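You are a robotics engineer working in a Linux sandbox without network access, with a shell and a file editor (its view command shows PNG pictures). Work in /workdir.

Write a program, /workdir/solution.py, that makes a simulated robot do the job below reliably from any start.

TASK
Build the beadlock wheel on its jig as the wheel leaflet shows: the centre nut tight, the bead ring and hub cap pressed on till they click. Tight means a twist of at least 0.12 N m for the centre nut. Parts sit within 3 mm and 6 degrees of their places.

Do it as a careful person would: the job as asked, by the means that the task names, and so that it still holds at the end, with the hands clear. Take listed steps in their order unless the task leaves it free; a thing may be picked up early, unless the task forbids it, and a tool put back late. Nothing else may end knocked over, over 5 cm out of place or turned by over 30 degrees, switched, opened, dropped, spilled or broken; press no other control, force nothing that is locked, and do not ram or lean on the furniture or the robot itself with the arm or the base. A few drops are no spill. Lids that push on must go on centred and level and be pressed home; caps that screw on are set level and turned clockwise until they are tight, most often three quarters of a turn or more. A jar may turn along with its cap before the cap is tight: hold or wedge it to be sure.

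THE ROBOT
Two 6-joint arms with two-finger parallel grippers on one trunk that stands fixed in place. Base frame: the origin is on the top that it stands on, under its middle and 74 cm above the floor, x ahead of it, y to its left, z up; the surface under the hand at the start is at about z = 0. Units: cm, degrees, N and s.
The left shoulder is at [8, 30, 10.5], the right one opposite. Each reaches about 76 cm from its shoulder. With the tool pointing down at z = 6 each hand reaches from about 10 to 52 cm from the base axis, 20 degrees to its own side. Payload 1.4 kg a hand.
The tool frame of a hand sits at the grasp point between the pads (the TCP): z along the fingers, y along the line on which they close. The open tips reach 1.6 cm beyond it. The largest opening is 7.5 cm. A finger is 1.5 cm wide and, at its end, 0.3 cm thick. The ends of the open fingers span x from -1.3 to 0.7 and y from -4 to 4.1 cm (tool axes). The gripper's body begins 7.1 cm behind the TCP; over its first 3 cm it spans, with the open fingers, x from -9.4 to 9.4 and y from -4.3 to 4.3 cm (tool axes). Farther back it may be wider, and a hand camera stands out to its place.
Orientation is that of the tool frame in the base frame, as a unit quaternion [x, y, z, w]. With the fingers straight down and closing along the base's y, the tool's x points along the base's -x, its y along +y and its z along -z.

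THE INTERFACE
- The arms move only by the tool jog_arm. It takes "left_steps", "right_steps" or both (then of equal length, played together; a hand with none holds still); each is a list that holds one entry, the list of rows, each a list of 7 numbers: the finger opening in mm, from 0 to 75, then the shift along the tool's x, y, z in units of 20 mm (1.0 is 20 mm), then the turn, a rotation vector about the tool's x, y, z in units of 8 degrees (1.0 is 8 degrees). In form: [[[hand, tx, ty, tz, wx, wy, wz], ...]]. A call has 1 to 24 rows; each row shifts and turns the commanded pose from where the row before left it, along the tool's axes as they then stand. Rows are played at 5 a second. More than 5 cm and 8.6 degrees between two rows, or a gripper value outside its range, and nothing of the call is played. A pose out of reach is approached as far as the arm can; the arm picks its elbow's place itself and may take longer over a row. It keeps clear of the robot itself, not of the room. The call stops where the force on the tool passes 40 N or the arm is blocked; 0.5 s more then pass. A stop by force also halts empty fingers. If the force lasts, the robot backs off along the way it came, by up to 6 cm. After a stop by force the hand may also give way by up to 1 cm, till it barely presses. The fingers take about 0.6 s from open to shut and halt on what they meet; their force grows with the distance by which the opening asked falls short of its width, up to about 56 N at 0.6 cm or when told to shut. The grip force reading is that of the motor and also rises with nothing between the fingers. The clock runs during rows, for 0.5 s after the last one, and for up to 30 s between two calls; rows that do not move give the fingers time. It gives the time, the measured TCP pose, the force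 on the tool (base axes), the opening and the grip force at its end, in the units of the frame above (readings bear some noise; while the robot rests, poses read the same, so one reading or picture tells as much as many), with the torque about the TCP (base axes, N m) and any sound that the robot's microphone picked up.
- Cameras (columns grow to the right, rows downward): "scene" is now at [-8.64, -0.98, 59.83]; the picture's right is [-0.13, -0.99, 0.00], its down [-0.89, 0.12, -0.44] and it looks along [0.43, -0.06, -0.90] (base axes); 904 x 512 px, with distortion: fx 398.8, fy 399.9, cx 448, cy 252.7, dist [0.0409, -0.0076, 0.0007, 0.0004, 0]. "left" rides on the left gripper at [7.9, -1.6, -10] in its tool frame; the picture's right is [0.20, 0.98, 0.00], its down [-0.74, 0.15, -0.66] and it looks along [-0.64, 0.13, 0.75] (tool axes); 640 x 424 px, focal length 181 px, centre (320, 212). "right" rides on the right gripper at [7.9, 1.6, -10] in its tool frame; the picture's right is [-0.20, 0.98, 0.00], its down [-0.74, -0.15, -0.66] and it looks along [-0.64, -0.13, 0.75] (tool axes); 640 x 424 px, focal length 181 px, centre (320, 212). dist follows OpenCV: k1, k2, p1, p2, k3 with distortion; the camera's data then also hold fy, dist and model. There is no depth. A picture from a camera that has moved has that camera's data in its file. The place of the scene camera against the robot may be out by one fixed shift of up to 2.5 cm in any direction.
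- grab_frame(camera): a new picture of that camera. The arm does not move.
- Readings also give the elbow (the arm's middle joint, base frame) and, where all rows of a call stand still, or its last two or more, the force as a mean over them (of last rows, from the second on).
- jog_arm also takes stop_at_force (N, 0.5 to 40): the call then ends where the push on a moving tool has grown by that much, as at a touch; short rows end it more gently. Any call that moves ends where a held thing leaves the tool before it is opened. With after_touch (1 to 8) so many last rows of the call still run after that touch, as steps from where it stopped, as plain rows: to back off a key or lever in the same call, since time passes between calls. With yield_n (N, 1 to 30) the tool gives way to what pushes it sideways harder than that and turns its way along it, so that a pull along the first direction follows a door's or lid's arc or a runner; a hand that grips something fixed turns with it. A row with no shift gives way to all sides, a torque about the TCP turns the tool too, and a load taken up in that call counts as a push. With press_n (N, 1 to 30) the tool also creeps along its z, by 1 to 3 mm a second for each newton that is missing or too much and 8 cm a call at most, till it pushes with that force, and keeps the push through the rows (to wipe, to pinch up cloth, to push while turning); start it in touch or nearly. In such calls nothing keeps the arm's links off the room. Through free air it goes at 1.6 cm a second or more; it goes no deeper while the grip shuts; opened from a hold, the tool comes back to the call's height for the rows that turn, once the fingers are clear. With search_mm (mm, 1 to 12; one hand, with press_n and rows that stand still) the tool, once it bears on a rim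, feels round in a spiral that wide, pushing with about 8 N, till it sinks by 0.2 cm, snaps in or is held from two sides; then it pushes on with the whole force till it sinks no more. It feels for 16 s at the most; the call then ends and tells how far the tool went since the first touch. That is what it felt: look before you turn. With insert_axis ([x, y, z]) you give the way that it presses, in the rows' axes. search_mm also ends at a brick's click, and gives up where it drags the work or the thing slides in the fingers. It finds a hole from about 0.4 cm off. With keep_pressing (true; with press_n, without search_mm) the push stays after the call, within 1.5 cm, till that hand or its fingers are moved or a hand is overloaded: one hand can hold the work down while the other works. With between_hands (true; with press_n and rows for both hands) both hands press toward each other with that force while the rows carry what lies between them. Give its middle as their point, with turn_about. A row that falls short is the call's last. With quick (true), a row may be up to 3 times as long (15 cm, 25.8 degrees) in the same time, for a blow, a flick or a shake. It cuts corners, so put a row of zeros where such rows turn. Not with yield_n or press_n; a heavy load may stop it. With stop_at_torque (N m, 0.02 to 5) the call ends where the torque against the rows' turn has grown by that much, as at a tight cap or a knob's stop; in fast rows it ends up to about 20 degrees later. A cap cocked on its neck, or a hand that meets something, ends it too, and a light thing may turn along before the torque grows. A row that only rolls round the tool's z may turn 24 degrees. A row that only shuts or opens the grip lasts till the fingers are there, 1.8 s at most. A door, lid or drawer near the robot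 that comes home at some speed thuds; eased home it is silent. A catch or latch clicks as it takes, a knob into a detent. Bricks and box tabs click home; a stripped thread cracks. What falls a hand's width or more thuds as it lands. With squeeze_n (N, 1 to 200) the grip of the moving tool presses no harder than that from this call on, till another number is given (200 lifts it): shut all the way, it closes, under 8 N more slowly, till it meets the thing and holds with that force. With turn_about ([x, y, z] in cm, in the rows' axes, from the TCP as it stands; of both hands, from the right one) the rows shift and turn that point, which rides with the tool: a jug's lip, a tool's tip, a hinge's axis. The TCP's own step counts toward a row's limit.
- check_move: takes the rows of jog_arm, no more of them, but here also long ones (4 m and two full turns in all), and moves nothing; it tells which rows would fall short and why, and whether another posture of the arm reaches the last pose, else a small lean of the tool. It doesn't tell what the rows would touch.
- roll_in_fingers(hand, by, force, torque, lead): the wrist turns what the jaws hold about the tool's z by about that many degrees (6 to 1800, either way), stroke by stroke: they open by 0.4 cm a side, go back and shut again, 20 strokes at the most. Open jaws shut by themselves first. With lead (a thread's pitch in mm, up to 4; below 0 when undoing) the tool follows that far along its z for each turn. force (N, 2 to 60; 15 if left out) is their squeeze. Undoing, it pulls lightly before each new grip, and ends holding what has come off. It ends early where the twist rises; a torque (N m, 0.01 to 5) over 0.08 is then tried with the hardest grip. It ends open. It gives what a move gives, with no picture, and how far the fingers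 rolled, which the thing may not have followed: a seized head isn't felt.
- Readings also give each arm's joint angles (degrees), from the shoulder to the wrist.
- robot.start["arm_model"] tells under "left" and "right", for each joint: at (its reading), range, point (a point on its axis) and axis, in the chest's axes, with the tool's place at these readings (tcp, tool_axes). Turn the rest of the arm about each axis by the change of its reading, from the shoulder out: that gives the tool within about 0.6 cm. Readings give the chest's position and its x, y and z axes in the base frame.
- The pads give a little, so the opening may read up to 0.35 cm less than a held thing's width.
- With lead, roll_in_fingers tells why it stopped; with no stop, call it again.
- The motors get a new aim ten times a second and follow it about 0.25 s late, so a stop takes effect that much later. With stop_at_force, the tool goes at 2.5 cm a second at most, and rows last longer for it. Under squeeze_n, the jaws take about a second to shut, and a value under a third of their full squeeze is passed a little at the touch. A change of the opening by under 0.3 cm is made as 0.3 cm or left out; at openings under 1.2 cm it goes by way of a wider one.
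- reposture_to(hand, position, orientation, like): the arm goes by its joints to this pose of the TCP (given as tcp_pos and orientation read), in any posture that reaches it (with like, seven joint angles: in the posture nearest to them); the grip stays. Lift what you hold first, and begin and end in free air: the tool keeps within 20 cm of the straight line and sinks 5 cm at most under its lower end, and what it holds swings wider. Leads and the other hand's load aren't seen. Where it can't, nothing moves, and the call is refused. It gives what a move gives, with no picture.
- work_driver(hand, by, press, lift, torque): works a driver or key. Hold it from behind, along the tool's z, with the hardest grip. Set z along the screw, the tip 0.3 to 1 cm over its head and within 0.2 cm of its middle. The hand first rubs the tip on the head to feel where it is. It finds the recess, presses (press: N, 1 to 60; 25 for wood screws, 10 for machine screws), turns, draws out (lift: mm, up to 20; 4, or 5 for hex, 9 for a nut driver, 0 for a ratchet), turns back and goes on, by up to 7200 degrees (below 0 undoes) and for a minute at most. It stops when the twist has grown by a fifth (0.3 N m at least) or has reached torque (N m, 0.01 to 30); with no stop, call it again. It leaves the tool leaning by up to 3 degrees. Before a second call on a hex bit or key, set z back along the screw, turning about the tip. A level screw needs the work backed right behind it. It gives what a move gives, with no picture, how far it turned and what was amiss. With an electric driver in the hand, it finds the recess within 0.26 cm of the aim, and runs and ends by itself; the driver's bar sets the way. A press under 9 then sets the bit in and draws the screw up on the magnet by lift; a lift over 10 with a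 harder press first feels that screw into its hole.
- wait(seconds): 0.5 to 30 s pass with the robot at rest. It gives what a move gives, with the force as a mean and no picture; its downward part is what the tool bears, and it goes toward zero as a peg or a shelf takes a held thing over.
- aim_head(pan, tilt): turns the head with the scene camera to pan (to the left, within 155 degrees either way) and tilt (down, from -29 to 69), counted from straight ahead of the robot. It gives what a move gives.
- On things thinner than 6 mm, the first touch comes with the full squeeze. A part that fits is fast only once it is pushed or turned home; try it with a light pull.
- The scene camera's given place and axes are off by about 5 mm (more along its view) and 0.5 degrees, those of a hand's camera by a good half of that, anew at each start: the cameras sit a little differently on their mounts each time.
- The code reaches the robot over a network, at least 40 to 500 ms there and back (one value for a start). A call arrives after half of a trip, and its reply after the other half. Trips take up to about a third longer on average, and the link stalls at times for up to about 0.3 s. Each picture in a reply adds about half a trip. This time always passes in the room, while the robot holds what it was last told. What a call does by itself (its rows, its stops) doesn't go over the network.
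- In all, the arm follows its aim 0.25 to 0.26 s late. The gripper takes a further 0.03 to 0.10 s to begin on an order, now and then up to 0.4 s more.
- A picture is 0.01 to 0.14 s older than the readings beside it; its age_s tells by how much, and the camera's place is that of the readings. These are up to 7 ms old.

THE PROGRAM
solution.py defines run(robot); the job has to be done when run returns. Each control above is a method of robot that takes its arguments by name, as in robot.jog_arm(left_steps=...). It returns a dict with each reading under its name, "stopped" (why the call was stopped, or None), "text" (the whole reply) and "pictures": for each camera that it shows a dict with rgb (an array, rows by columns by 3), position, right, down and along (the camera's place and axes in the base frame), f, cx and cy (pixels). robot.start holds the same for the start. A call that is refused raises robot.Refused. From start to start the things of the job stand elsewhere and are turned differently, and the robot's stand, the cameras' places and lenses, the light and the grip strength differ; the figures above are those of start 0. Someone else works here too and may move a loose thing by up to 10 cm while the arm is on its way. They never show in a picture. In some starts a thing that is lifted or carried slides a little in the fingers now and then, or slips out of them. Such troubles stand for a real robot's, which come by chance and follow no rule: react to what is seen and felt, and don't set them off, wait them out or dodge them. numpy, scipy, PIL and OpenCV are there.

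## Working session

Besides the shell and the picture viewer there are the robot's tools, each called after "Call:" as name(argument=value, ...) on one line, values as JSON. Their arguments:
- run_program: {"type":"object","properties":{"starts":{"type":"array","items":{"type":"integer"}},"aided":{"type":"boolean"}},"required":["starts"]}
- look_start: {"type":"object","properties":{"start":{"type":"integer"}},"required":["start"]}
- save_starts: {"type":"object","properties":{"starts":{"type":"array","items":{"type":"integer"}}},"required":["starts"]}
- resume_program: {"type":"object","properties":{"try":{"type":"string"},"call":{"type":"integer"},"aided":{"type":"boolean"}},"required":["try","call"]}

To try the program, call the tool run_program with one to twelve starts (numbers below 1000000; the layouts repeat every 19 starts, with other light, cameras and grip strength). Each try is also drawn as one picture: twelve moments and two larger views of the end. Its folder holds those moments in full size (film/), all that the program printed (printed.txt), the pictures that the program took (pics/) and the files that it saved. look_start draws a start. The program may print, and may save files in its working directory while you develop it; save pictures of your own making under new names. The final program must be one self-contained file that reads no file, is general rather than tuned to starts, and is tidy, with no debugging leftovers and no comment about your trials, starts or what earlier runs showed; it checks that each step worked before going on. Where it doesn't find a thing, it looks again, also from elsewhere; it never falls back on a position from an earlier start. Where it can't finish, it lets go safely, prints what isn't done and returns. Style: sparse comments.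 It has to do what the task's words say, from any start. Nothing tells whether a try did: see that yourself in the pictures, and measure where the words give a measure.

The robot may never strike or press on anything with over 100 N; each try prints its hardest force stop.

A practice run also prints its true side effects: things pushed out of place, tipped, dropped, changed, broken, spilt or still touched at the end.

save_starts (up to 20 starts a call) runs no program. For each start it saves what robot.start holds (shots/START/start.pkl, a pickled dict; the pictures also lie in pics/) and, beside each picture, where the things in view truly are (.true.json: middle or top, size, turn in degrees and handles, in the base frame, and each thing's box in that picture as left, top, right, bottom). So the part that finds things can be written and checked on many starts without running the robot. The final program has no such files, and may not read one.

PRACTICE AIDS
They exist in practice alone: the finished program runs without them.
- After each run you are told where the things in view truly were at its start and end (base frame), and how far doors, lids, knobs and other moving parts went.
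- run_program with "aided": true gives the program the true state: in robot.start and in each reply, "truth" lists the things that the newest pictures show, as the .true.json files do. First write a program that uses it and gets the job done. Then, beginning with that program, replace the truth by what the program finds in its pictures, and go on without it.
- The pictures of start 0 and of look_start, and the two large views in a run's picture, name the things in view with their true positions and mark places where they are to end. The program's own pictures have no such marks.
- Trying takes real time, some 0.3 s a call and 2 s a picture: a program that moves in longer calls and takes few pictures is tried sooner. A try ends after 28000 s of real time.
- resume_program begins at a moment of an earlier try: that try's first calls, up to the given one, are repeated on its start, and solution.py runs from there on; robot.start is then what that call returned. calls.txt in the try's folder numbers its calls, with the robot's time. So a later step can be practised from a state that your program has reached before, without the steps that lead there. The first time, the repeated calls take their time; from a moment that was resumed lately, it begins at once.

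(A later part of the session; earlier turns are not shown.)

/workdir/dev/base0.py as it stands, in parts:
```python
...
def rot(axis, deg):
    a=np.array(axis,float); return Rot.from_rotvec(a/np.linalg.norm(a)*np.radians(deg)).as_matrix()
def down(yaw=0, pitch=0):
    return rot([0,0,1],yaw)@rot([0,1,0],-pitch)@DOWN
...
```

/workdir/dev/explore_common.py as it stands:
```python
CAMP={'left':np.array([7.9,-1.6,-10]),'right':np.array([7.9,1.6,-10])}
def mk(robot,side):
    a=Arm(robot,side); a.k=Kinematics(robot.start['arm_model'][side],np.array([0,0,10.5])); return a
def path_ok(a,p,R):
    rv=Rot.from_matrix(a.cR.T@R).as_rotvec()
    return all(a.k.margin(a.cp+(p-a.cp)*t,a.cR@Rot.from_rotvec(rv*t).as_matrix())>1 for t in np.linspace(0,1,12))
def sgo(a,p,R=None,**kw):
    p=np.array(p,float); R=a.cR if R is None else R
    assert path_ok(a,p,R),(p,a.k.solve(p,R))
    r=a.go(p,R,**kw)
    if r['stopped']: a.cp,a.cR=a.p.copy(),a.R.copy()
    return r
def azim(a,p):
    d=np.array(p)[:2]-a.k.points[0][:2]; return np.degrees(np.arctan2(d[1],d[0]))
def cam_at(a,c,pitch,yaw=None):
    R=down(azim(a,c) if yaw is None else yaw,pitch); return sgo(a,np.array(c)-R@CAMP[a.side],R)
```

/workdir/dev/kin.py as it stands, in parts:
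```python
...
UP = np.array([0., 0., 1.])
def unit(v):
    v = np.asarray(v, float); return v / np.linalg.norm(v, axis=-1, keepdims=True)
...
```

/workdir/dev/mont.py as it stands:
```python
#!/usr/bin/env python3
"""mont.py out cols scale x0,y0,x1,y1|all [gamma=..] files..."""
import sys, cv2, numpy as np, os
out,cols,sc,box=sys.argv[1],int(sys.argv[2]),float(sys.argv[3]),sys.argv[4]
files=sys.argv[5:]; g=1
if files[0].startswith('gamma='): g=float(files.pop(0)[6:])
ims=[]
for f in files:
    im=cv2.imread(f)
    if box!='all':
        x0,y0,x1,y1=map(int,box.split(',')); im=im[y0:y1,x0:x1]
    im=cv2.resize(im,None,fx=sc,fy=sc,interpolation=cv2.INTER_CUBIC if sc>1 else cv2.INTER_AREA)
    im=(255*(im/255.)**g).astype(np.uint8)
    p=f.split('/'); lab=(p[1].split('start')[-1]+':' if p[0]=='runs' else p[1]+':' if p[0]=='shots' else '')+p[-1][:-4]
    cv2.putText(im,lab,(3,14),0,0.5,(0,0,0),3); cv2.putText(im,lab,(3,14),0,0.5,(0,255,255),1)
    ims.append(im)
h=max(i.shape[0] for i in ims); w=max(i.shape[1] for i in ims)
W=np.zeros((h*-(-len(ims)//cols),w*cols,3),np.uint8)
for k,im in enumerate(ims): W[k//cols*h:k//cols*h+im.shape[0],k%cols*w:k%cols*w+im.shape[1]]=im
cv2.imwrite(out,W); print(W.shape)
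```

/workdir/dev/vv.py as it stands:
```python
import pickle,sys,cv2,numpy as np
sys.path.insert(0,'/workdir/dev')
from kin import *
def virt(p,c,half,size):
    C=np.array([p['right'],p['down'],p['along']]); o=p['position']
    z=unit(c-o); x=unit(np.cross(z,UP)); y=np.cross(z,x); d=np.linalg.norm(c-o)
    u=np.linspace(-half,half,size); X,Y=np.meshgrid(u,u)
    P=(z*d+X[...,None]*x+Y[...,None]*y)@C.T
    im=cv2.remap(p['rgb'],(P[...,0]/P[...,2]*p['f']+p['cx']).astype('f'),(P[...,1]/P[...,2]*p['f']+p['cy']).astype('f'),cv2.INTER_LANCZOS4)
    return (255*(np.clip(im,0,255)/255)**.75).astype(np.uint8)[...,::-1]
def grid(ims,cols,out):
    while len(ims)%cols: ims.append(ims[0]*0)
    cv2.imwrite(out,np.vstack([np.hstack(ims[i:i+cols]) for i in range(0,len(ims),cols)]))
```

Call:
run_program(starts=[17,9], aided=true)

```text
start 17: the program ran to its end; ended at 44 s after 55 calls; force stops 0; side effects: none; picture: runs/006_start17/film.png
truly, at the start (base frame, cm): rear rim half middle [46.7, -3.4, 3.3], turned -170.0 degrees; brass weight middle [29.8, -16.8, 1.1], turned -34.0 degrees; brass weight middle [22.9, -19.9, 1.1], turned -78.0 degrees; brass weight middle [25.9, 12.8, 1.1], turned 136.0 degrees; brass weight middle [19.1, 5.6, 1.1], turned 121.0 degrees; inner ring middle [30.7, 19.3, 1.3], turned 139.0 degrees; crawler tyre middle [43.6, 17.2, 2.0], turned -101.0 degrees; front rim half middle [27.5, -8.8, 1.0], turned -121.0 degrees; bead ring middle [11.3, 8.3, 0.5], turned -96.0 degrees; centre nut middle [41.7, 6.8, 0.5], turned 156.0 degrees; hub cap middle [16.5, -1.7, 0.6], turned -137.0 degrees; thumb nut middle [42.2, 36.9, 0.6], turned -90.0 degrees; thumb nut middle [42.2, 41.9, 0.6], turned -90.0 degrees; scrap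 tray middle [30.2, 37.9, 1.1], turned -90.0 degrees; gearbox cover middle [41.7, 52.4, 1.7], turned -90.0 degrees; gearbox leaflet middle [63.1, 53.4, 13.3], turned -90.0 degrees
truly, at the end (base frame, cm): rear rim half middle [46.7, -3.4, 3.3], turned -170.0 degrees; brass weight middle [29.8, -16.8, 1.1], turned -34.0 degrees; brass weight middle [22.9, -19.9, 1.1], turned -78.0 degrees; brass weight middle [25.9, 12.8, 1.1], turned 136.0 degrees; brass weight middle [19.1, 5.6, 1.1], turned 121.0 degrees; inner ring middle [30.7, 19.3, 1.3], turned 139.0 degrees; crawler tyre middle [43.6, 17.2, 2.0], turned -101.0 degrees; front rim half middle [27.5, -8.8, 1.0], turned -121.0 degrees; bead ring middle [11.3, 8.3, 0.5], turned -96.0 degrees; centre nut middle [41.7, 6.8, 0.5], turned 156.0 degrees; hub cap middle [16.5, -1.7, 0.6], turned -137.0 degrees; thumb nut middle [42.2, 36.9, 0.6], turned -90.0 degrees; thumb nut middle [42.2, 41.9, 0.6], turned -90.0 degrees; scrap tray middle [30.2, 37.9, 1.1], turned -90.0 degrees; gearbox cover middle [41.7, 52.4, 1.7], turned -90.0 degrees; gearbox leaflet middle [63.1, 53.4, 13.3], turned -90.0 degrees

start 9: the program ran to its end; ended at 74 s after 73 calls; force stops 0; side effects: none; picture: runs/006_start9/film.png
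truly, at the start (base frame, cm): rear rim half middle [26.0, -10.9, 3.3], turned 85.0 degrees; brass weight middle [17.5, -2.9, 1.1], turned -66.0 degrees; brass weight middle [23.4, -23.3, 1.1], turned -5.0 degrees; brass weight middle [44.3, 3.2, 1.1], turned -98.0 degrees; brass weight middle [27.0, -24.3, 1.1], turned 167.0 degrees; inner ring middle [14.8, 3.2, 1.3], turned 135.0 degrees; crawler tyre middle [43.7, 23.2, 2.0], turned 51.0 degrees; front rim half middle [44.9, -20.3, 1.0], turned -36.0 degrees; bead ring middle [17.2, 16.8, 0.5], turned -4.0 degrees; centre nut middle [39.3, -12.3, 0.5], turned 58.0 degrees; hub cap middle [47.8, -8.9, 0.6], turned 109.0 degrees; thumb nut middle [42.2, 36.9, 0.6], turned -90.0 degrees; thumb nut middle [42.2, 41.9, 0.6], turned -90.0 degrees; scrap tray middle [30.2, 37.9, 1.1], turned -90.0 degrees; gearbox cover middle [41.7, 52.4, 1.7], turned -90.0 degrees; gearbox leaflet middle [63.1, 53.4, 13.3], turned -90.0 degrees
truly, at the end (base frame, cm): rear rim half middle [26.0, -10.9, 3.3], turned 85.0 degrees; brass weight middle [17.5, -2.9, 1.1], turned -66.0 degrees; brass weight middle [23.4, -23.3, 1.1], turned -5.0 degrees; brass weight middle [44.3, 3.2, 1.1], turned -98.0 degrees; brass weight middle [27.0, -24.3, 1.1], turned 167.0 degrees; inner ring middle [14.8, 3.2, 1.3], turned 135.0 degrees; crawler tyre middle [43.7, 23.2, 2.0], turned 51.0 degrees; front rim half middle [44.9, -20.3, 1.0], turned -36.0 degrees; bead ring middle [17.2, 16.8, 0.5], turned -4.0 degrees; centre nut middle [39.3, -12.3, 0.5], turned 58.0 degrees; hub cap middle [47.8, -8.9, 0.6], turned 109.0 degrees; thumb nut middle [42.2, 36.9, 0.6], turned -90.0 degrees; thumb nut middle [42.2, 41.9, 0.6], turned -90.0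 degrees; scrap tray middle [30.2, 37.9, 1.1], turned -90.0 degrees; wheel leaflet middle [63.1, 2.9, 13.3], turned -90.0 degrees; gearbox cover middle [41.7, 52.4, 1.7], turned -90.0 degrees
```

```bash
cd /workdir; python3 - <<'E'
import sys; sys.path.insert(0,'/workdir/dev')
from vv import *
H={'jig':6.5,'crawler tyre':8,'hub cap':2.2,'brass weight':2.5}
L=pickle.load(open('runs/006_start17/log.pkl','rb'))
grid([virt(p,c,H.get(n,4),540) for n,c,p in L],3,'v/a.png')
L=pickle.load(open('runs/006_start9/log.pkl','rb'))
grid([virt(p,c,H.get(n,4),480) for n,c,p in L],3,'v/b.png')
E
```

```text
(no output)
```

View /workdir/v/a.png

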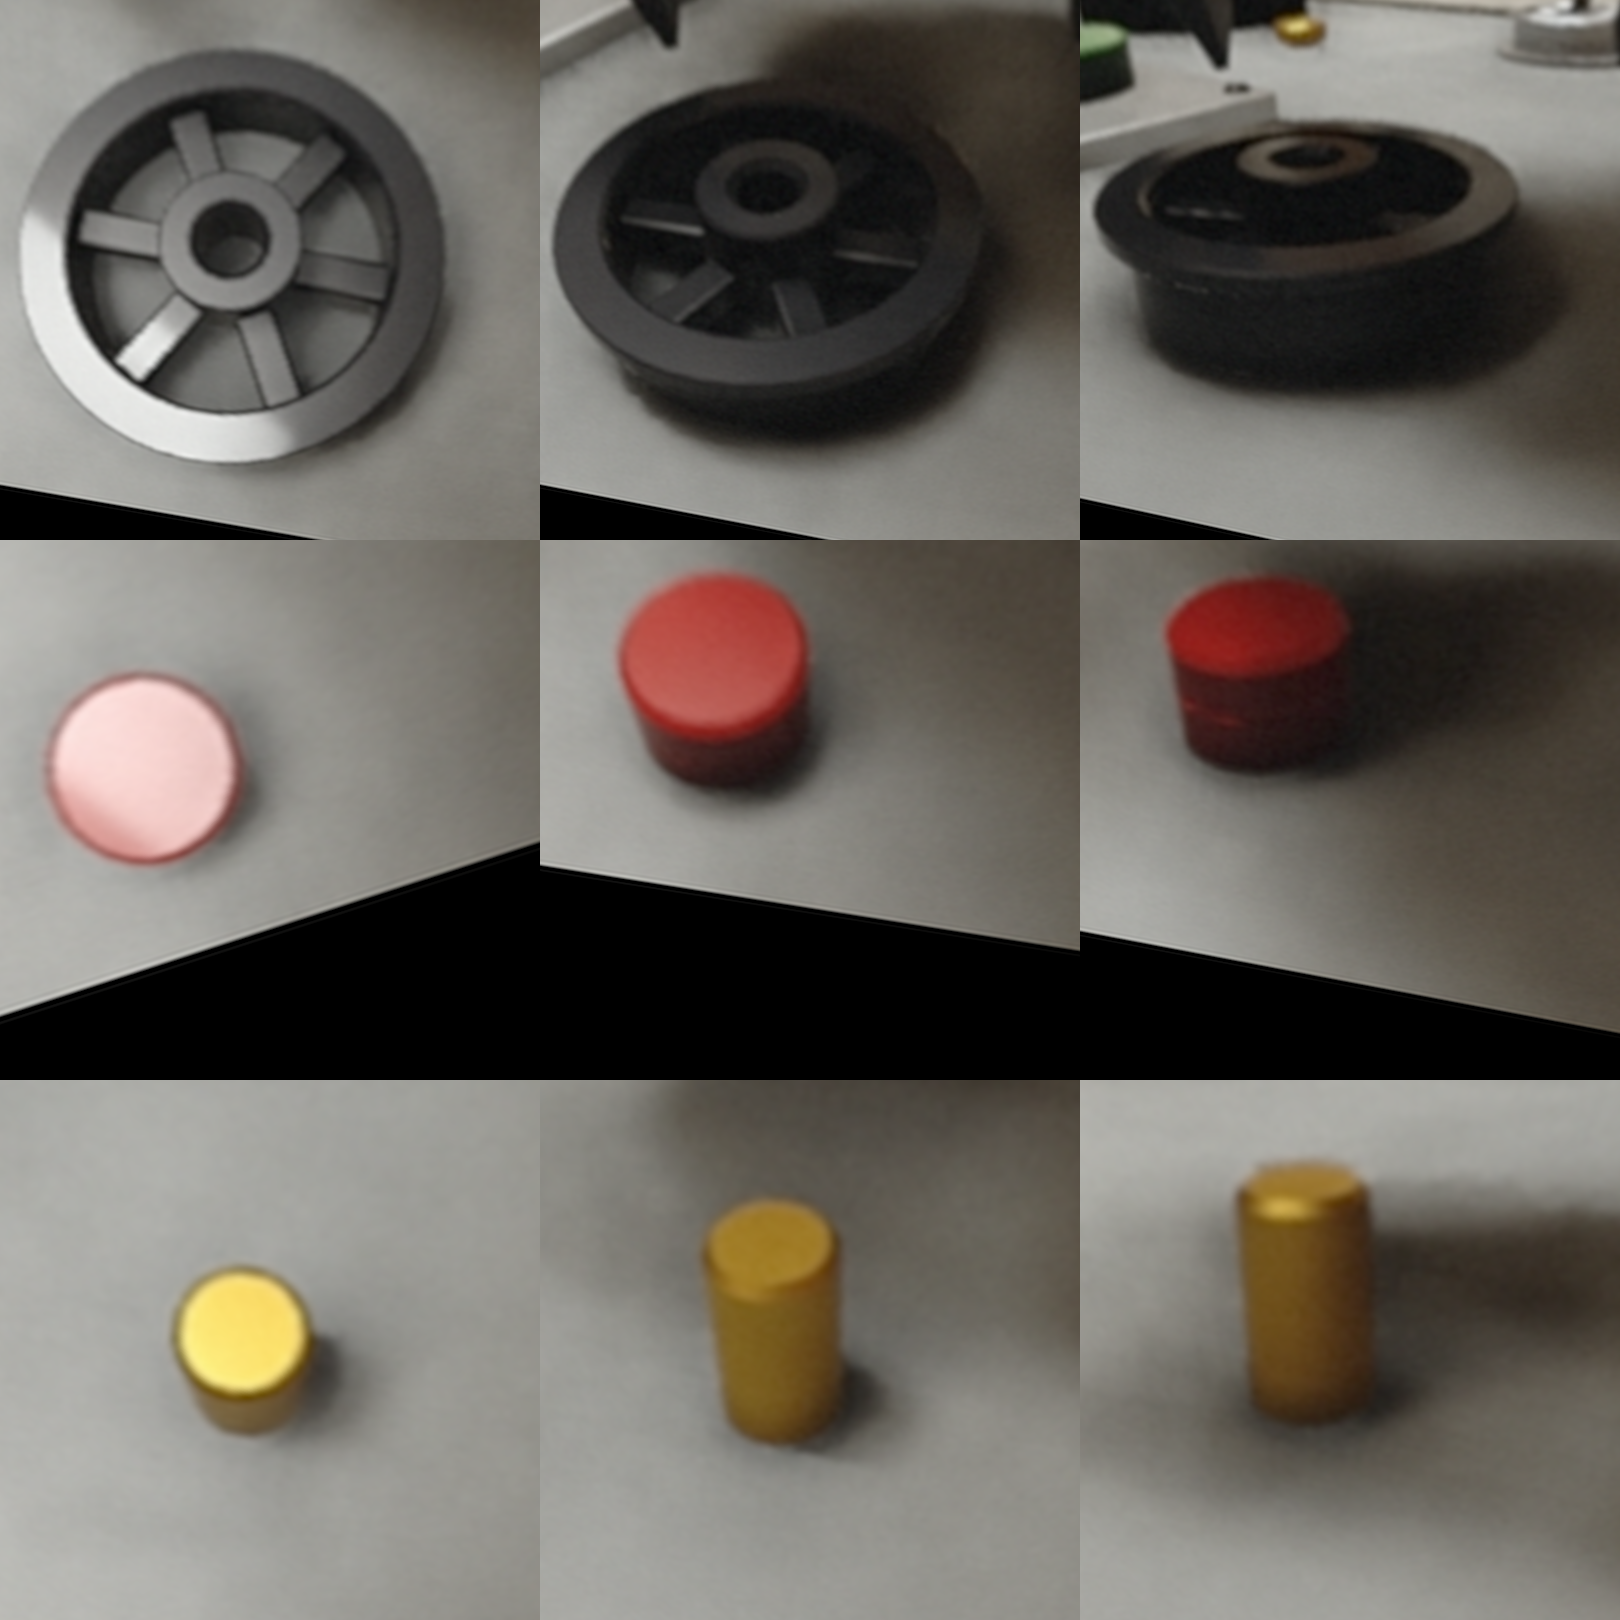

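View /workdir/v/b.png

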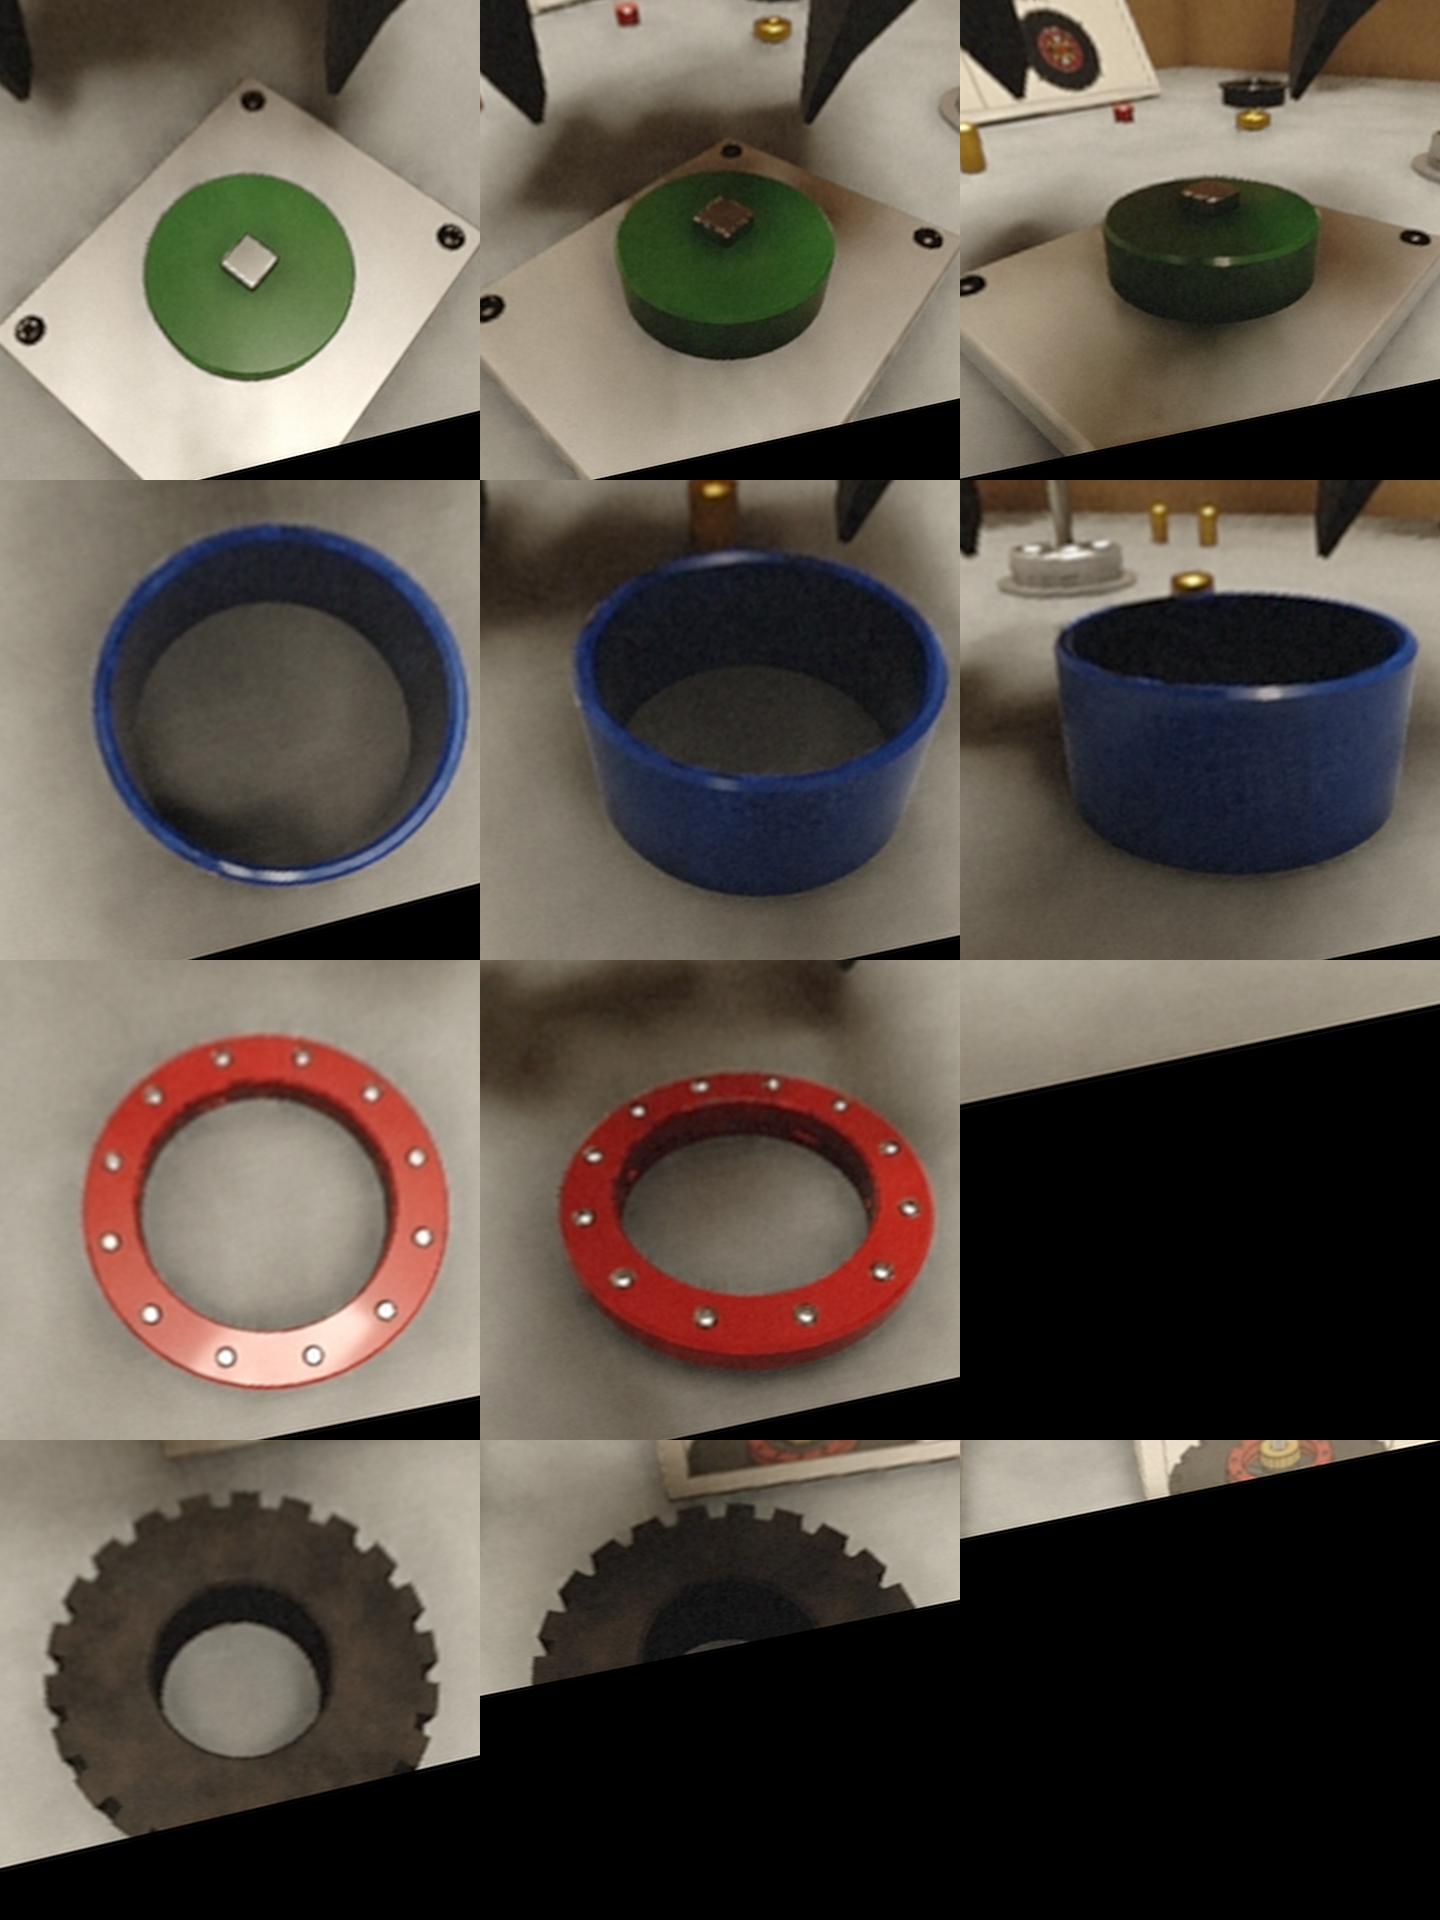

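```bash
cd /workdir; cat dev/base0.py dev/kin.py dev/explore_common.py > solution.py; cat >> solution.py <<'E'
import time
def run(robot):
    R=mk(robot,'right'); L=mk(robot,'left')
    log=[]; rng=np.random.default_rng(1); t0=time.time()
    def g(a,n):
        r=robot.grab_frame(camera=a.side)
        log.append(dict(n=n,side=a.side,pic=r['pictures'][a.side],r={k:v for k,v in a.r.items() if k not in('pictures','text')},cp=a.cp.copy(),cR=a.cR.copy()))
    J=np.array([24.7,-2.1,0])
    for a in (R,L):
        home=a.cp.copy(),a.cR.copy()
        az=azim(a,J); n=0
        sgo(a,a.cp+[0,0,1],down(0,15))
        while n<26:
            yaw=az+rng.uniform(-80,80); 
            if abs(yaw)>85: continue
            Rm=down(yaw,rng.uniform(-5,25))@rot([1,0,0],rng.uniform(-15,15))
            p=J+rot(UP,yaw)@[rng.uniform(-14,3),rng.uniform(-8,8),rng.uniform(10,13)]
            if p[0]<15 or not path_ok(a,p,Rm): continue
            sgo(a,p,Rm); g(a,'rand'); n+=1
        p=J+[-1,0,10]; Rm=down(az*0.7,0)
        sgo(a,p,Rm); g(a,'c')
        for d in ([1,0,0],[-1,0,0],[0,1,0],[0,-1,0],[0,0,1],[0,0,-.6]):
            sgo(a,p+1.5*rot(UP,az)@np.array(d),Rm); sgo(a,p,Rm,step=.5); g(a,'from%s'%d)
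        for o in (50,30,12,0):
            a.open=o; sgo(a,p,Rm); sgo(a,p,Rm); g(a,'open%d'%o)
        a.open=75
        sgo(a,home[0],down(0,15))
    pickle.dump((log,robot.start),open('log.pkl','wb')); print(time.time()-t0)
E
```

```text
(no output)
```

Call:
run_program(starts=[4,6], aided=true)

```text
start 4: the program ran to its end; ended at 158 s after 172 calls; force stops 0; side effects: none; picture: runs/007_start4/film.png
truly, at the start (base frame, cm): rear rim half middle [16.8, -18.3, 3.3], turned -143.0 degrees; brass weight middle [36.7, -10.8, 1.1], turned 14.0 degrees; brass weight middle [41.0, -13.5, 1.1], turned -80.0 degrees; brass weight middle [29.3, 7.8, 1.1], turned -10.0 degrees; brass weight middle [22.4, 8.5, 1.1], turned -174.0 degrees; inner ring middle [4.7, 10.9, 1.3], turned -80.0 degrees; crawler tyre middle [39.0, 4.3, 2.0], turned -173.0 degrees; front rim half middle [22.3, -31.4, 1.0], turned 86.0 degrees; bead ring middle [33.7, 20.1, 0.5], turned 139.0 degrees; centre nut middle [29.6, -17.8, 0.5], turned 65.0 degrees; hub cap middle [32.4, -13.6, 0.6], turned 43.0 degrees; thumb nut middle [37.2, 31.9, 0.6], turned -90.0 degrees; thumb nut middle [37.2, 36.9, 0.6], turned -90.0 degrees; scrap tray middle [25.2, 32.9, 1.1], turned -90.0 degrees; gearbox cover middle [36.7, 47.4, 1.7], turned -90.0 degrees; gearbox leaflet middle [58.1, 48.4, 13.3], turned -90.0 degrees
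truly, at the end (base frame, cm): rear rim half middle [16.8, -18.3, 3.3], turned -143.0 degrees; brass weight middle [36.7, -10.8, 1.1], turned 14.0 degrees; brass weight middle [41.0, -13.5, 1.1], turned -80.0 degrees; brass weight middle [29.3, 7.8, 1.1], turned -10.0 degrees; brass weight middle [22.4, 8.5, 1.1], turned -174.0 degrees; inner ring middle [4.7, 10.9, 1.3], turned -80.0 degrees; crawler tyre middle [39.0, 4.3, 2.0], turned -173.0 degrees; front rim half middle [22.3, -31.4, 1.0], turned 86.0 degrees; bead ring middle [33.7, 20.1, 0.5], turned 139.0 degrees; centre nut middle [29.6, -17.8, 0.5], turned 65.0 degrees; hub cap middle [32.4, -13.6, 0.6], turned 43.0 degrees; thumb nut middle [37.2, 31.9, 0.6], turned -90.0 degrees; thumb nut middle [37.2, 36.9, 0.6], turned -90.0 degrees; scrap tray middle [25.2, 32.9, 1.1], turned -90.0 degrees; gearbox cover middle [36.7, 47.4, 1.7], turned -90.0 degrees; gearbox leaflet middle [58.1, 48.4, 13.3], turned -90.0 degrees
119.89657354354858

start 6: the program ran to its end; ended at 178 s after 172 calls; force stops 0; side effects: none; picture: runs/007_start6/film.png
truly, at the start (base frame, cm): rear rim half middle [18.5, 16.5, 3.3], turned 40.0 degrees; brass weight middle [31.4, -1.3, 1.1], turned -33.0 degrees; brass weight middle [19.6, -8.9, 1.1], turned 163.0 degrees; brass weight middle [13.5, -13.0, 1.1], turned -103.0 degrees; brass weight middle [6.1, -15.3, 1.1], turned -5.0 degrees; inner ring middle [37.9, 24.4, 1.3], turned -14.0 degrees; crawler tyre middle [35.9, 12.6, 2.0], turned 91.0 degrees; front rim half middle [41.4, -1.5, 1.0], turned 3.0 degrees; bead ring middle [33.9, -16.1, 0.5], turned -107.0 degrees; centre nut middle [19.5, 8.7, 0.5], turned 55.0 degrees; hub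 cap middle [14.3, -1.0, 0.6], turned -112.0 degrees; thumb nut middle [37.2, 31.9, 0.6], turned -90.0 degrees; thumb nut middle [37.2, 36.9, 0.6], turned -90.0 degrees; scrap tray middle [25.2, 32.9, 1.1], turned -90.0 degrees; gearbox cover middle [36.7, 47.4, 1.7], turned -90.0 degrees; gearbox leaflet middle [58.1, 48.4, 13.3], turned -90.0 degrees
truly, at the end (base frame, cm): rear rim half middle [18.5, 16.5, 3.3], turned 40.0 degrees; brass weight middle [31.4, -1.3, 1.1], turned -33.0 degrees; brass weight middle [19.6, -8.9, 1.1], turned 163.0 degrees; brass weight middle [13.5, -13.0, 1.1], turned -103.0 degrees; brass weight middle [6.1, -15.3, 1.1], turned -5.0 degrees; inner ring middle [37.9, 24.4, 1.3], turned -14.0 degrees; crawler tyre middle [35.9, 12.6, 2.0], turned 91.0 degrees; front rim half middle [41.4, -1.5, 1.0], turned 3.0 degrees; bead ring middle [33.9, -16.1, 0.5], turned -107.0 degrees; centre nut middle [19.5, 8.7, 0.5], turned 55.0 degrees; hub cap middle [14.3, -1.0, 0.6], turned -112.0 degrees; thumb nut middle [37.2, 31.9, 0.6], turned -90.0 degrees; thumb nut middle [37.2, 36.9, 0.6], turned -90.0 degrees; scrap tray middle [25.2, 32.9, 1.1], turned -90.0 degrees; gearbox cover middle [36.7, 47.4, 1.7], turned -90.0 degrees; gearbox leaflet middle [58.1, 48.4, 13.3], turned -90.0 degrees
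125.77917289733887
```

```bash
cd /workdir; dev/mont.py v/a.png 3 0.8 all $(ls runs/007_start4/pics/*.png | grep -v 000_ | awk 'NR%9==1')
```

```text
(1017, 1536, 3)
```

View /workdir/v/a.png

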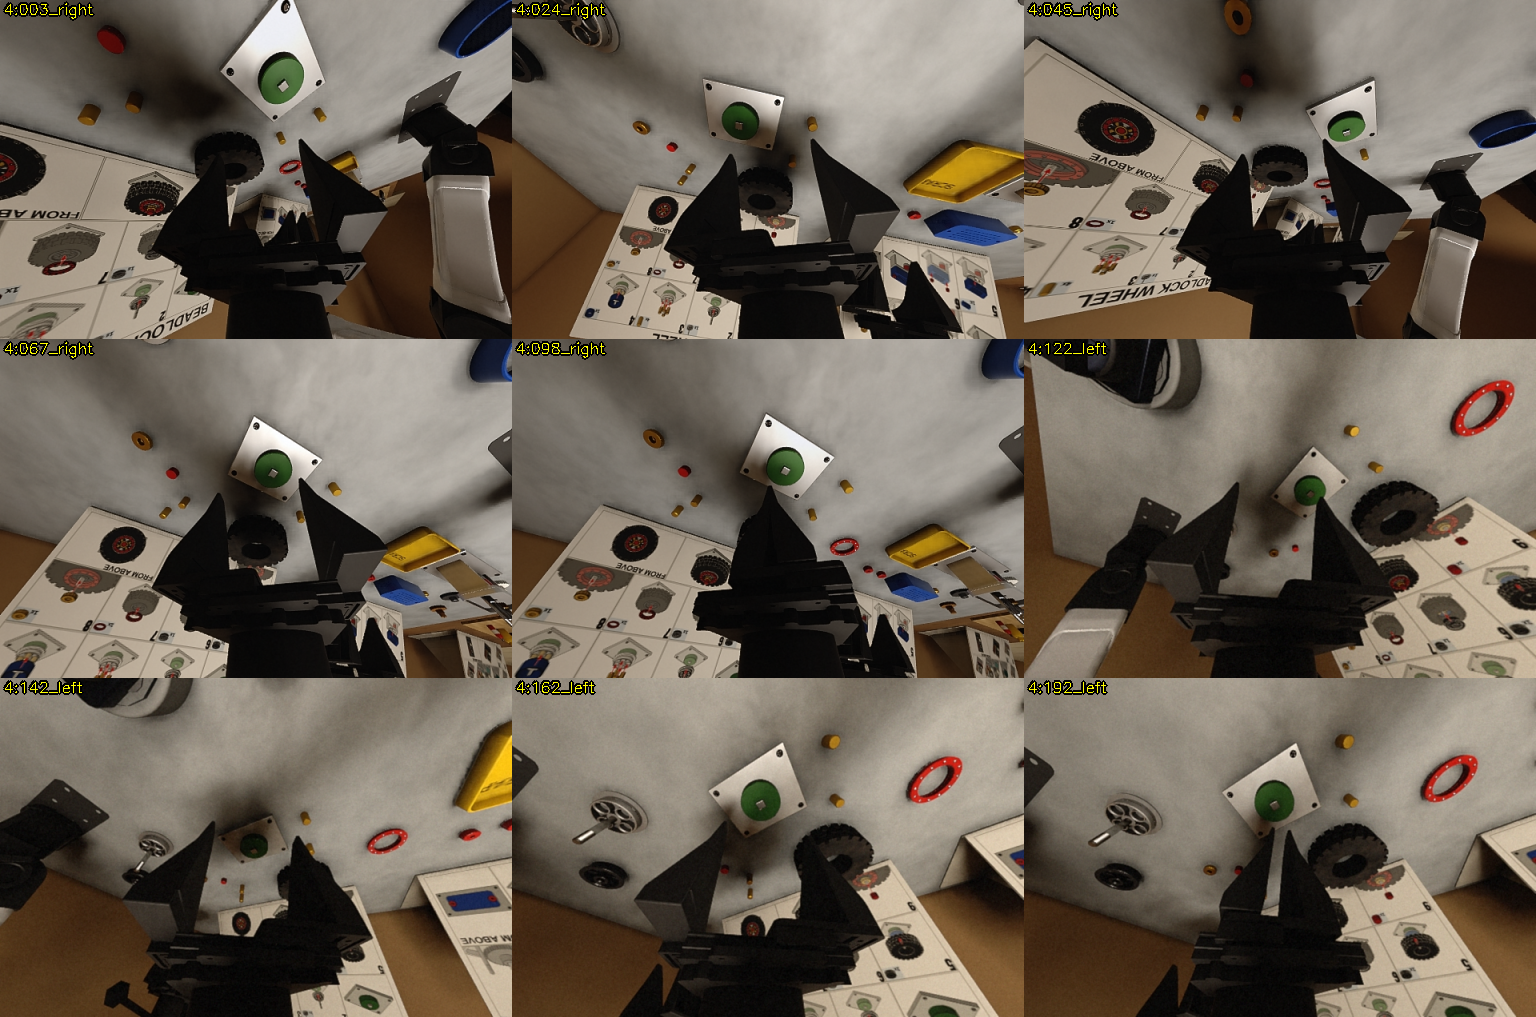

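```bash
cd /workdir; cat > dev/ba.py <<'E'
import sys,pickle,cv2,numpy as np
sys.path.insert(0,'/workdir/dev')
from kin import *
from scipy.optimize import least_squares
from scipy.sparse import lil_matrix
np.set_printoptions(precision=2, suppress=True, linewidth=200)
F=180.8; C0=np.array([319.5,211.5])
def pose(p): return Rot.from_matrix(np.array([p['right'],p['down'],p['along']]).T).as_matrix(), np.array(p['position'])
def proj(R,o,X):
    c=(X-o)@R; return c[...,:2]/c[...,2:]*F+C0
def ray(R,uv): return unit(np.concatenate([(uv-C0)/F,np.ones(uv.shape[:-1]+(1,))],-1)@R.T)
def warp(im,R,o,X):
    c=(X-o)@R; uv=(c[...,:2]/np.maximum(c[...,2:],.1)*F+C0).astype('f'); return cv2.remap(im,uv[...,0],uv[...,1],cv2.INTER_CUBIC),uv
SC=np.array([[a*3.3,b*4.8,.85] for a in(1,-1) for b in (1,-1)])
def jig(p,J):
    R,o=pose(p); im=p['rgb'].astype('f')
    g=((im[...,1]>1.15*im[...,0])&(im[...,1]>1.3*im[...,2])&(im[...,1]>25)).astype('u1')
    n,l,st,ce=cv2.connectedComponentsWithStats(g)
    if n<2: return {}
    k=1+st[1:,4].argmax()
    if st[k,4]<200: return {}
    d=ray(R,ce[k]); c=o+d*(2-o[2])/d[2]; c[2]=0
    out={}; gr=im.mean(2)
    for i,s in enumerate(SC):
        u=np.arange(-30,31)*.05; X,Y=np.meshgrid(u,u)
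        w,uv=warp(gr,R,o,c+s+np.dstack([X,Y,0*X]))
        t=(np.hypot(X,Y)>.37).astype('f')[19:42,19:42]
        m=cv2.matchTemplate(w,cv2.GaussianBlur(t,(0,0),1),cv2.TM_CCOEFF_NORMED); _,v,_,(x,y)=cv2.minMaxLoc(m)
        if v>.8 and 0<x<38 and 0<y<38:
            f=lambda a:(a[0]-a[2])/2/(a[0]-2*a[1]+a[2])
            out[i]=proj(R,o,c+s+[(x-19+f(m[y,x-1:x+2]))*.05,(y-19+f(m[y-1:y+2,x]))*.05,0])
    return out
def run(path):
    log,start=pickle.load(open(path+'/log.pkl','rb'))
    J=np.array([24.7,-2.1,0]); obs=[]; pts=list(J+SC)
    sift=cv2.SIFT_create(1500,contrastThreshold=.02); feats=[]
    s,y=np.meshgrid(np.arange(32,-2,-.12),np.arange(75,-27,-.12),indexing='ij')
    a=np.radians(25); X=np.dstack([49+s*np.sin(a),y,s*np.cos(a)])
    for i,e in enumerate(log):
        for k,uv in jig(e['pic'],J).items(): obs.append((i,k,*uv))
        R,o=pose(e['pic']); g=cv2.cvtColor(e['pic']['rgb'],cv2.COLOR_RGB2GRAY)
        w,uv=warp(g,R,o,X)
        kp,de=sift.detectAndCompute(w,None); xy=np.array([k.pt for k in kp],'f').reshape(-1,2)
        feats.append((xy,de,cv2.remap(uv,xy[:,:1],xy[:,1:],cv2.INTER_LINEAR)[:,0] if len(xy) else None))
    bf=cv2.BFMatcher()
    order=np.argsort([-len(f[0]) for f in feats])
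    for r in order[:20:2]:
        tr={}
        for i,f in enumerate(feats):
            if i==r or len(f[0])<10: continue
            m=[a for a,b in bf.knnMatch(feats[r][1],f[1],k=2) if a.distance<.7*b.distance]
            if len(m)<10: continue
            H,ok=cv2.findHomography(feats[r][0][[a.queryIdx for a in m]],f[0][[a.trainIdx for a in m]],cv2.RANSAC,2.)
            if ok.sum()<10: continue
            for a,k in zip(m,ok.ravel()):
                if k: tr.setdefault(a.queryIdx,[]).append((i,f[2][a.trainIdx]))
        for q,t in sorted(tr.items(),key=lambda kv:-len(kv[1]))[:90]:
            if len(t)<5: continue
            x,y=feats[r][0][q].astype(int); pts.append(X[y,x])
            for i,uv in t+[(r,feats[r][2][q])]: obs.append((i,len(pts)-1,*uv))
    obs=np.array(obs); pts=np.array(pts); ci,pi=obs[:,0].astype(int),obs[:,1].astype(int); n=len(log)
    Rs=np.array([pose(e['pic'])[0] for e in log]); os_=np.array([pose(e['pic'])[1] for e in log]); R0,o0=Rs.copy(),os_.copy()
    import scipy.sparse as sp, scipy.sparse.linalg as sl
    for it in range(30):
        c=np.einsum('ni,nij->nj',pts[pi]-os_[ci],Rs[ci]); res=obs[:,2:]-(c[:,:2]/c[:,2:]*F+C0)
        D=np.zeros((len(c),2,3)); D[:,0,0]=D[:,1,1]=F/c[:,2]; D[:,:,2]=-F*c[:,:2]/c[:,2:]**2
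        Dw=D@Rs[ci].transpose(0,2,1); v=pts[pi]-os_[ci]
        Jr=np.cross(Dw,v[:,None,:])
        sc=max(.4,20*.6**it); w=np.where(pi<4,3,1)/np.sqrt(1+(np.linalg.norm(res,axis=1)/sc)**2)/.3
        vals=np.concatenate([-Dw,Jr,Dw],2)*w[:,None,None]
        cols=np.concatenate([ci[:,None]*6+np.arange(6),n*6+pi[:,None]*3+np.arange(3)],1)[:,None,:].repeat(2,1)
        A=sp.csr_matrix((vals.ravel(),(np.arange(2*len(c)).repeat(9),cols.ravel())),shape=(2*len(c),6*n+3*len(pts)))
        pw=np.r_[np.tile([.3]*3+[1]*3,n),np.tile([30,30,1e5],4),np.full(3*len(pts)-12,1e-3)]
        pr=np.r_[np.c_[o0-os_,Rot.from_matrix(R0@Rs.transpose(0,2,1)).as_rotvec()].ravel(),(J+SC-pts[:4]).ravel(),np.zeros(3*len(pts)-12)]
        d=sl.spsolve((A.T@A+sp.diags(pw)).tocsc(),A.T@(res*w[:,None]).ravel()+pw*pr)
        dc=d[:6*n].reshape(n,6); os_+=dc[:,:3]; Rs=Rot.from_rotvec(dc[:,3:]).as_matrix()@Rs; pts+=d[6*n:].reshape(-1,3)
    print('med res',np.median(np.abs(res)),np.median(np.abs(res[pi<4])),len(obs)); print(pts[:4]-J)
    for i,e in enumerate(log): e['R'],e['o'],e['ns'],e['nf']=Rs[i],os_[i],int((pi[ci==i]<4).sum()),int((ci==i).sum())
    pickle.dump((log,start),open(path+'/ba.pkl','wb'))
if __name__=='__main__':
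    for p in sys.argv[1:]: run(p)
E
time python3 dev/ba.py runs/007_start4 runs/007_start6; python3 - <<'E'
import sys; sys.path.insert(0,'dev')
from ba import *
for s in (4,):
  log,start=pickle.load(open(f'runs/007_start{s}/ba.pkl','rb'))
  for e in log[14:33]+log[58:70]:
    R,o=pose(e['pic']); sd=e['side']; p=np.array(e['r'][sd+'_tcp_pos']); E=e['R']@R.T; T=Rot.from_quat(e['r'][sd+'_orientation']).as_matrix()
    print(sd[0],e['n'][:15].ljust(15),e['ns'],e['nf'],'tcp',e['o']+E@(p-o)-p,'rot',np.degrees(Rot.from_matrix(E).as_rotvec()),'tool',T.T@np.degrees(Rot.from_matrix(E).as_rotvec()))
E
```

```text
med res 0.06804049310159144 0.02895253044545143 14185
[[ 3.45  4.56  0.85]
 [ 3.19 -4.47  0.85]
 [-3.53  4.77  0.85]
 [-3.79 -4.26  0.85]]
med res 0.07647159510072754 0.030902877867461598 17370
[[ 3.54  4.52  0.85]
 [ 3.3  -4.45  0.85]
 [-3.39  4.72  0.85]
 [-3.64 -4.26  0.85]]
r rand            0 328 tcp [ 0.64 -2.05  0.76] rot [-3.25 -0.32 -1.  ] tool [1.75 2.92 0.24]
r rand            0 129 tcp [ 1.22 -1.91  0.31] rot [-3.57 -1.05 -1.61] tool [1.73 3.46 1.21]
r rand            3 173 tcp [ 0.43 -2.13  0.29] rot [-3.41  0.01 -1.14] tool [2.36 2.32 1.39]
r rand            4 245 tcp [ 1.05 -1.75  0.49] rot [-3.36 -1.11 -1.2 ] tool [3.68 0.59 0.32]
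r rand            3 215 tcp [ 0.57 -2.22  0.14] rot [-3.33  0.37 -1.67] tool [1.3  3.38 0.96]
r rand            4 130 tcp [ 0.63 -1.98  0.46] rot [-3.26 -0.23 -1.04] tool [3.23 0.36 1.09]
r rand            0 330 tcp [ 0.8  -2.08  0.81] rot [-3.31 -0.43 -1.31] tool [2.02 2.88 0.68]
r rand            4 188 tcp [ 0.43 -2.07 -0.03] rot [-3.59 -0.77 -1.5 ] tool [ 3.81 -1.07  0.25]
r rand            3 249 tcp [ 0.71 -2.13  0.11] rot [-3.54 -0.57 -1.62] tool [3.51 1.77 0.1 ]
r rand            3 327 tcp [ 0.92 -2.01 -0.2 ] rot [-3.66 -0.51 -1.7 ] tool [3.57 1.86 0.61]
r rand            4 65 tcp [ 0.81 -2.12  0.49] rot [-3.21  0.37 -1.26] tool [0.41 3.13 1.43]
r rand            4 284 tcp [ 0.8  -2.17 -0.11] rot [-3.61 -0.32 -1.82] tool [3.87 1.18 0.39]
r c               4 256 tcp [ 0.91 -1.88  0.41] rot [-3.44 -0.65 -1.01] tool [3.07 1.67 1.02]
r from[1, 0, 0]   4 286 tcp [ 0.9  -1.93  0.41] rot [-3.55 -0.49 -1.01] tool [3.06 1.86 1.03]
r from[-1, 0, 0]  4 270 tcp [ 0.95 -1.95  0.44] rot [-3.41 -0.63 -1.06] tool [3.04 1.67 1.06]
r from[0, 1, 0]   4 268 tcp [ 0.91 -1.89  0.41] rot [-3.45 -0.58 -0.99] tool [3.04 1.73 0.99]
r from[0, -1, 0]  4 281 tcp [ 1.02 -2.03  0.41] rot [-3.5  -0.52 -1.21] tool [3.05 1.81 1.21]
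r from[0, 0, 1]   4 255 tcp [ 0.97 -1.99  0.42] rot [-3.53 -0.53 -1.16] tool [3.07 1.82 1.16]
r from[0, 0, -0.6 4 262 tcp [ 1.01 -1.95  0.4 ] rot [-3.38 -0.61 -1.16] tool [3.   1.66 1.17]
l rand            0 221 tcp [ 1.19  0.64 -0.44] rot [ 4.71 -0.52 -0.06] tool [-1.78  4.27  1.02]
l rand            0 160 tcp [1.26 0.48 0.04] rot [ 4.52 -0.66 -0.45] tool [-3.17  3.23  0.81]
l rand            4 266 tcp [ 1.26  0.38 -0.18] rot [ 4.39 -0.12 -0.09] tool [-2.78  3.14  1.3 ]
l rand            3 197 tcp [ 1.2   0.36 -0.12] rot [ 4.13  0.19 -0.54] tool [-3.79  1.45  0.95]
l rand            3 269 tcp [ 1.38  0.49 -0.48] rot [ 3.92  0.32 -0.09] tool [-3.66 -0.54  1.33]
l c               4 60 tcp [ 1.19  0.29 -0.17] rot [ 4.66 -0.06 -0.1 ] tool [-3.54  3.04  0.12]
l from[1, 0, 0]   4 77 tcp [ 1.18  0.31 -0.16] rot [ 4.73 -0.08 -0.29] tool [-3.59  3.08  0.28]
l from[-1, 0, 0]  4 85 tcp [ 1.13  0.2  -0.12] rot [ 4.56 -0.19 -0.37] tool [-3.53  2.9   0.4 ]
l from[0, 1, 0]   4 84 tcp [ 1.18  0.25 -0.13] rot [ 4.69 -0.19 -0.24] tool [-3.62  3.    0.27]
l from[0, -1, 0]  4 76 tcp [ 1.04  0.18 -0.12] rot [ 4.6  -0.21 -0.46] tool [-3.58  2.89  0.48]
l from[0, 0, 1]   4 76 tcp [ 1.02  0.21 -0.11] rot [ 4.72 -0.08 -0.49] tool [-3.58  3.08  0.5 ]
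l from[0, 0, -0.6 4 68 tcp [ 1.06  0.17 -0.17] rot [ 4.56 -0.25 -0.46] tool [-3.57  2.85  0.48]
real	1m23.237s
user	1m32.667s
sys	0m3.119s
```

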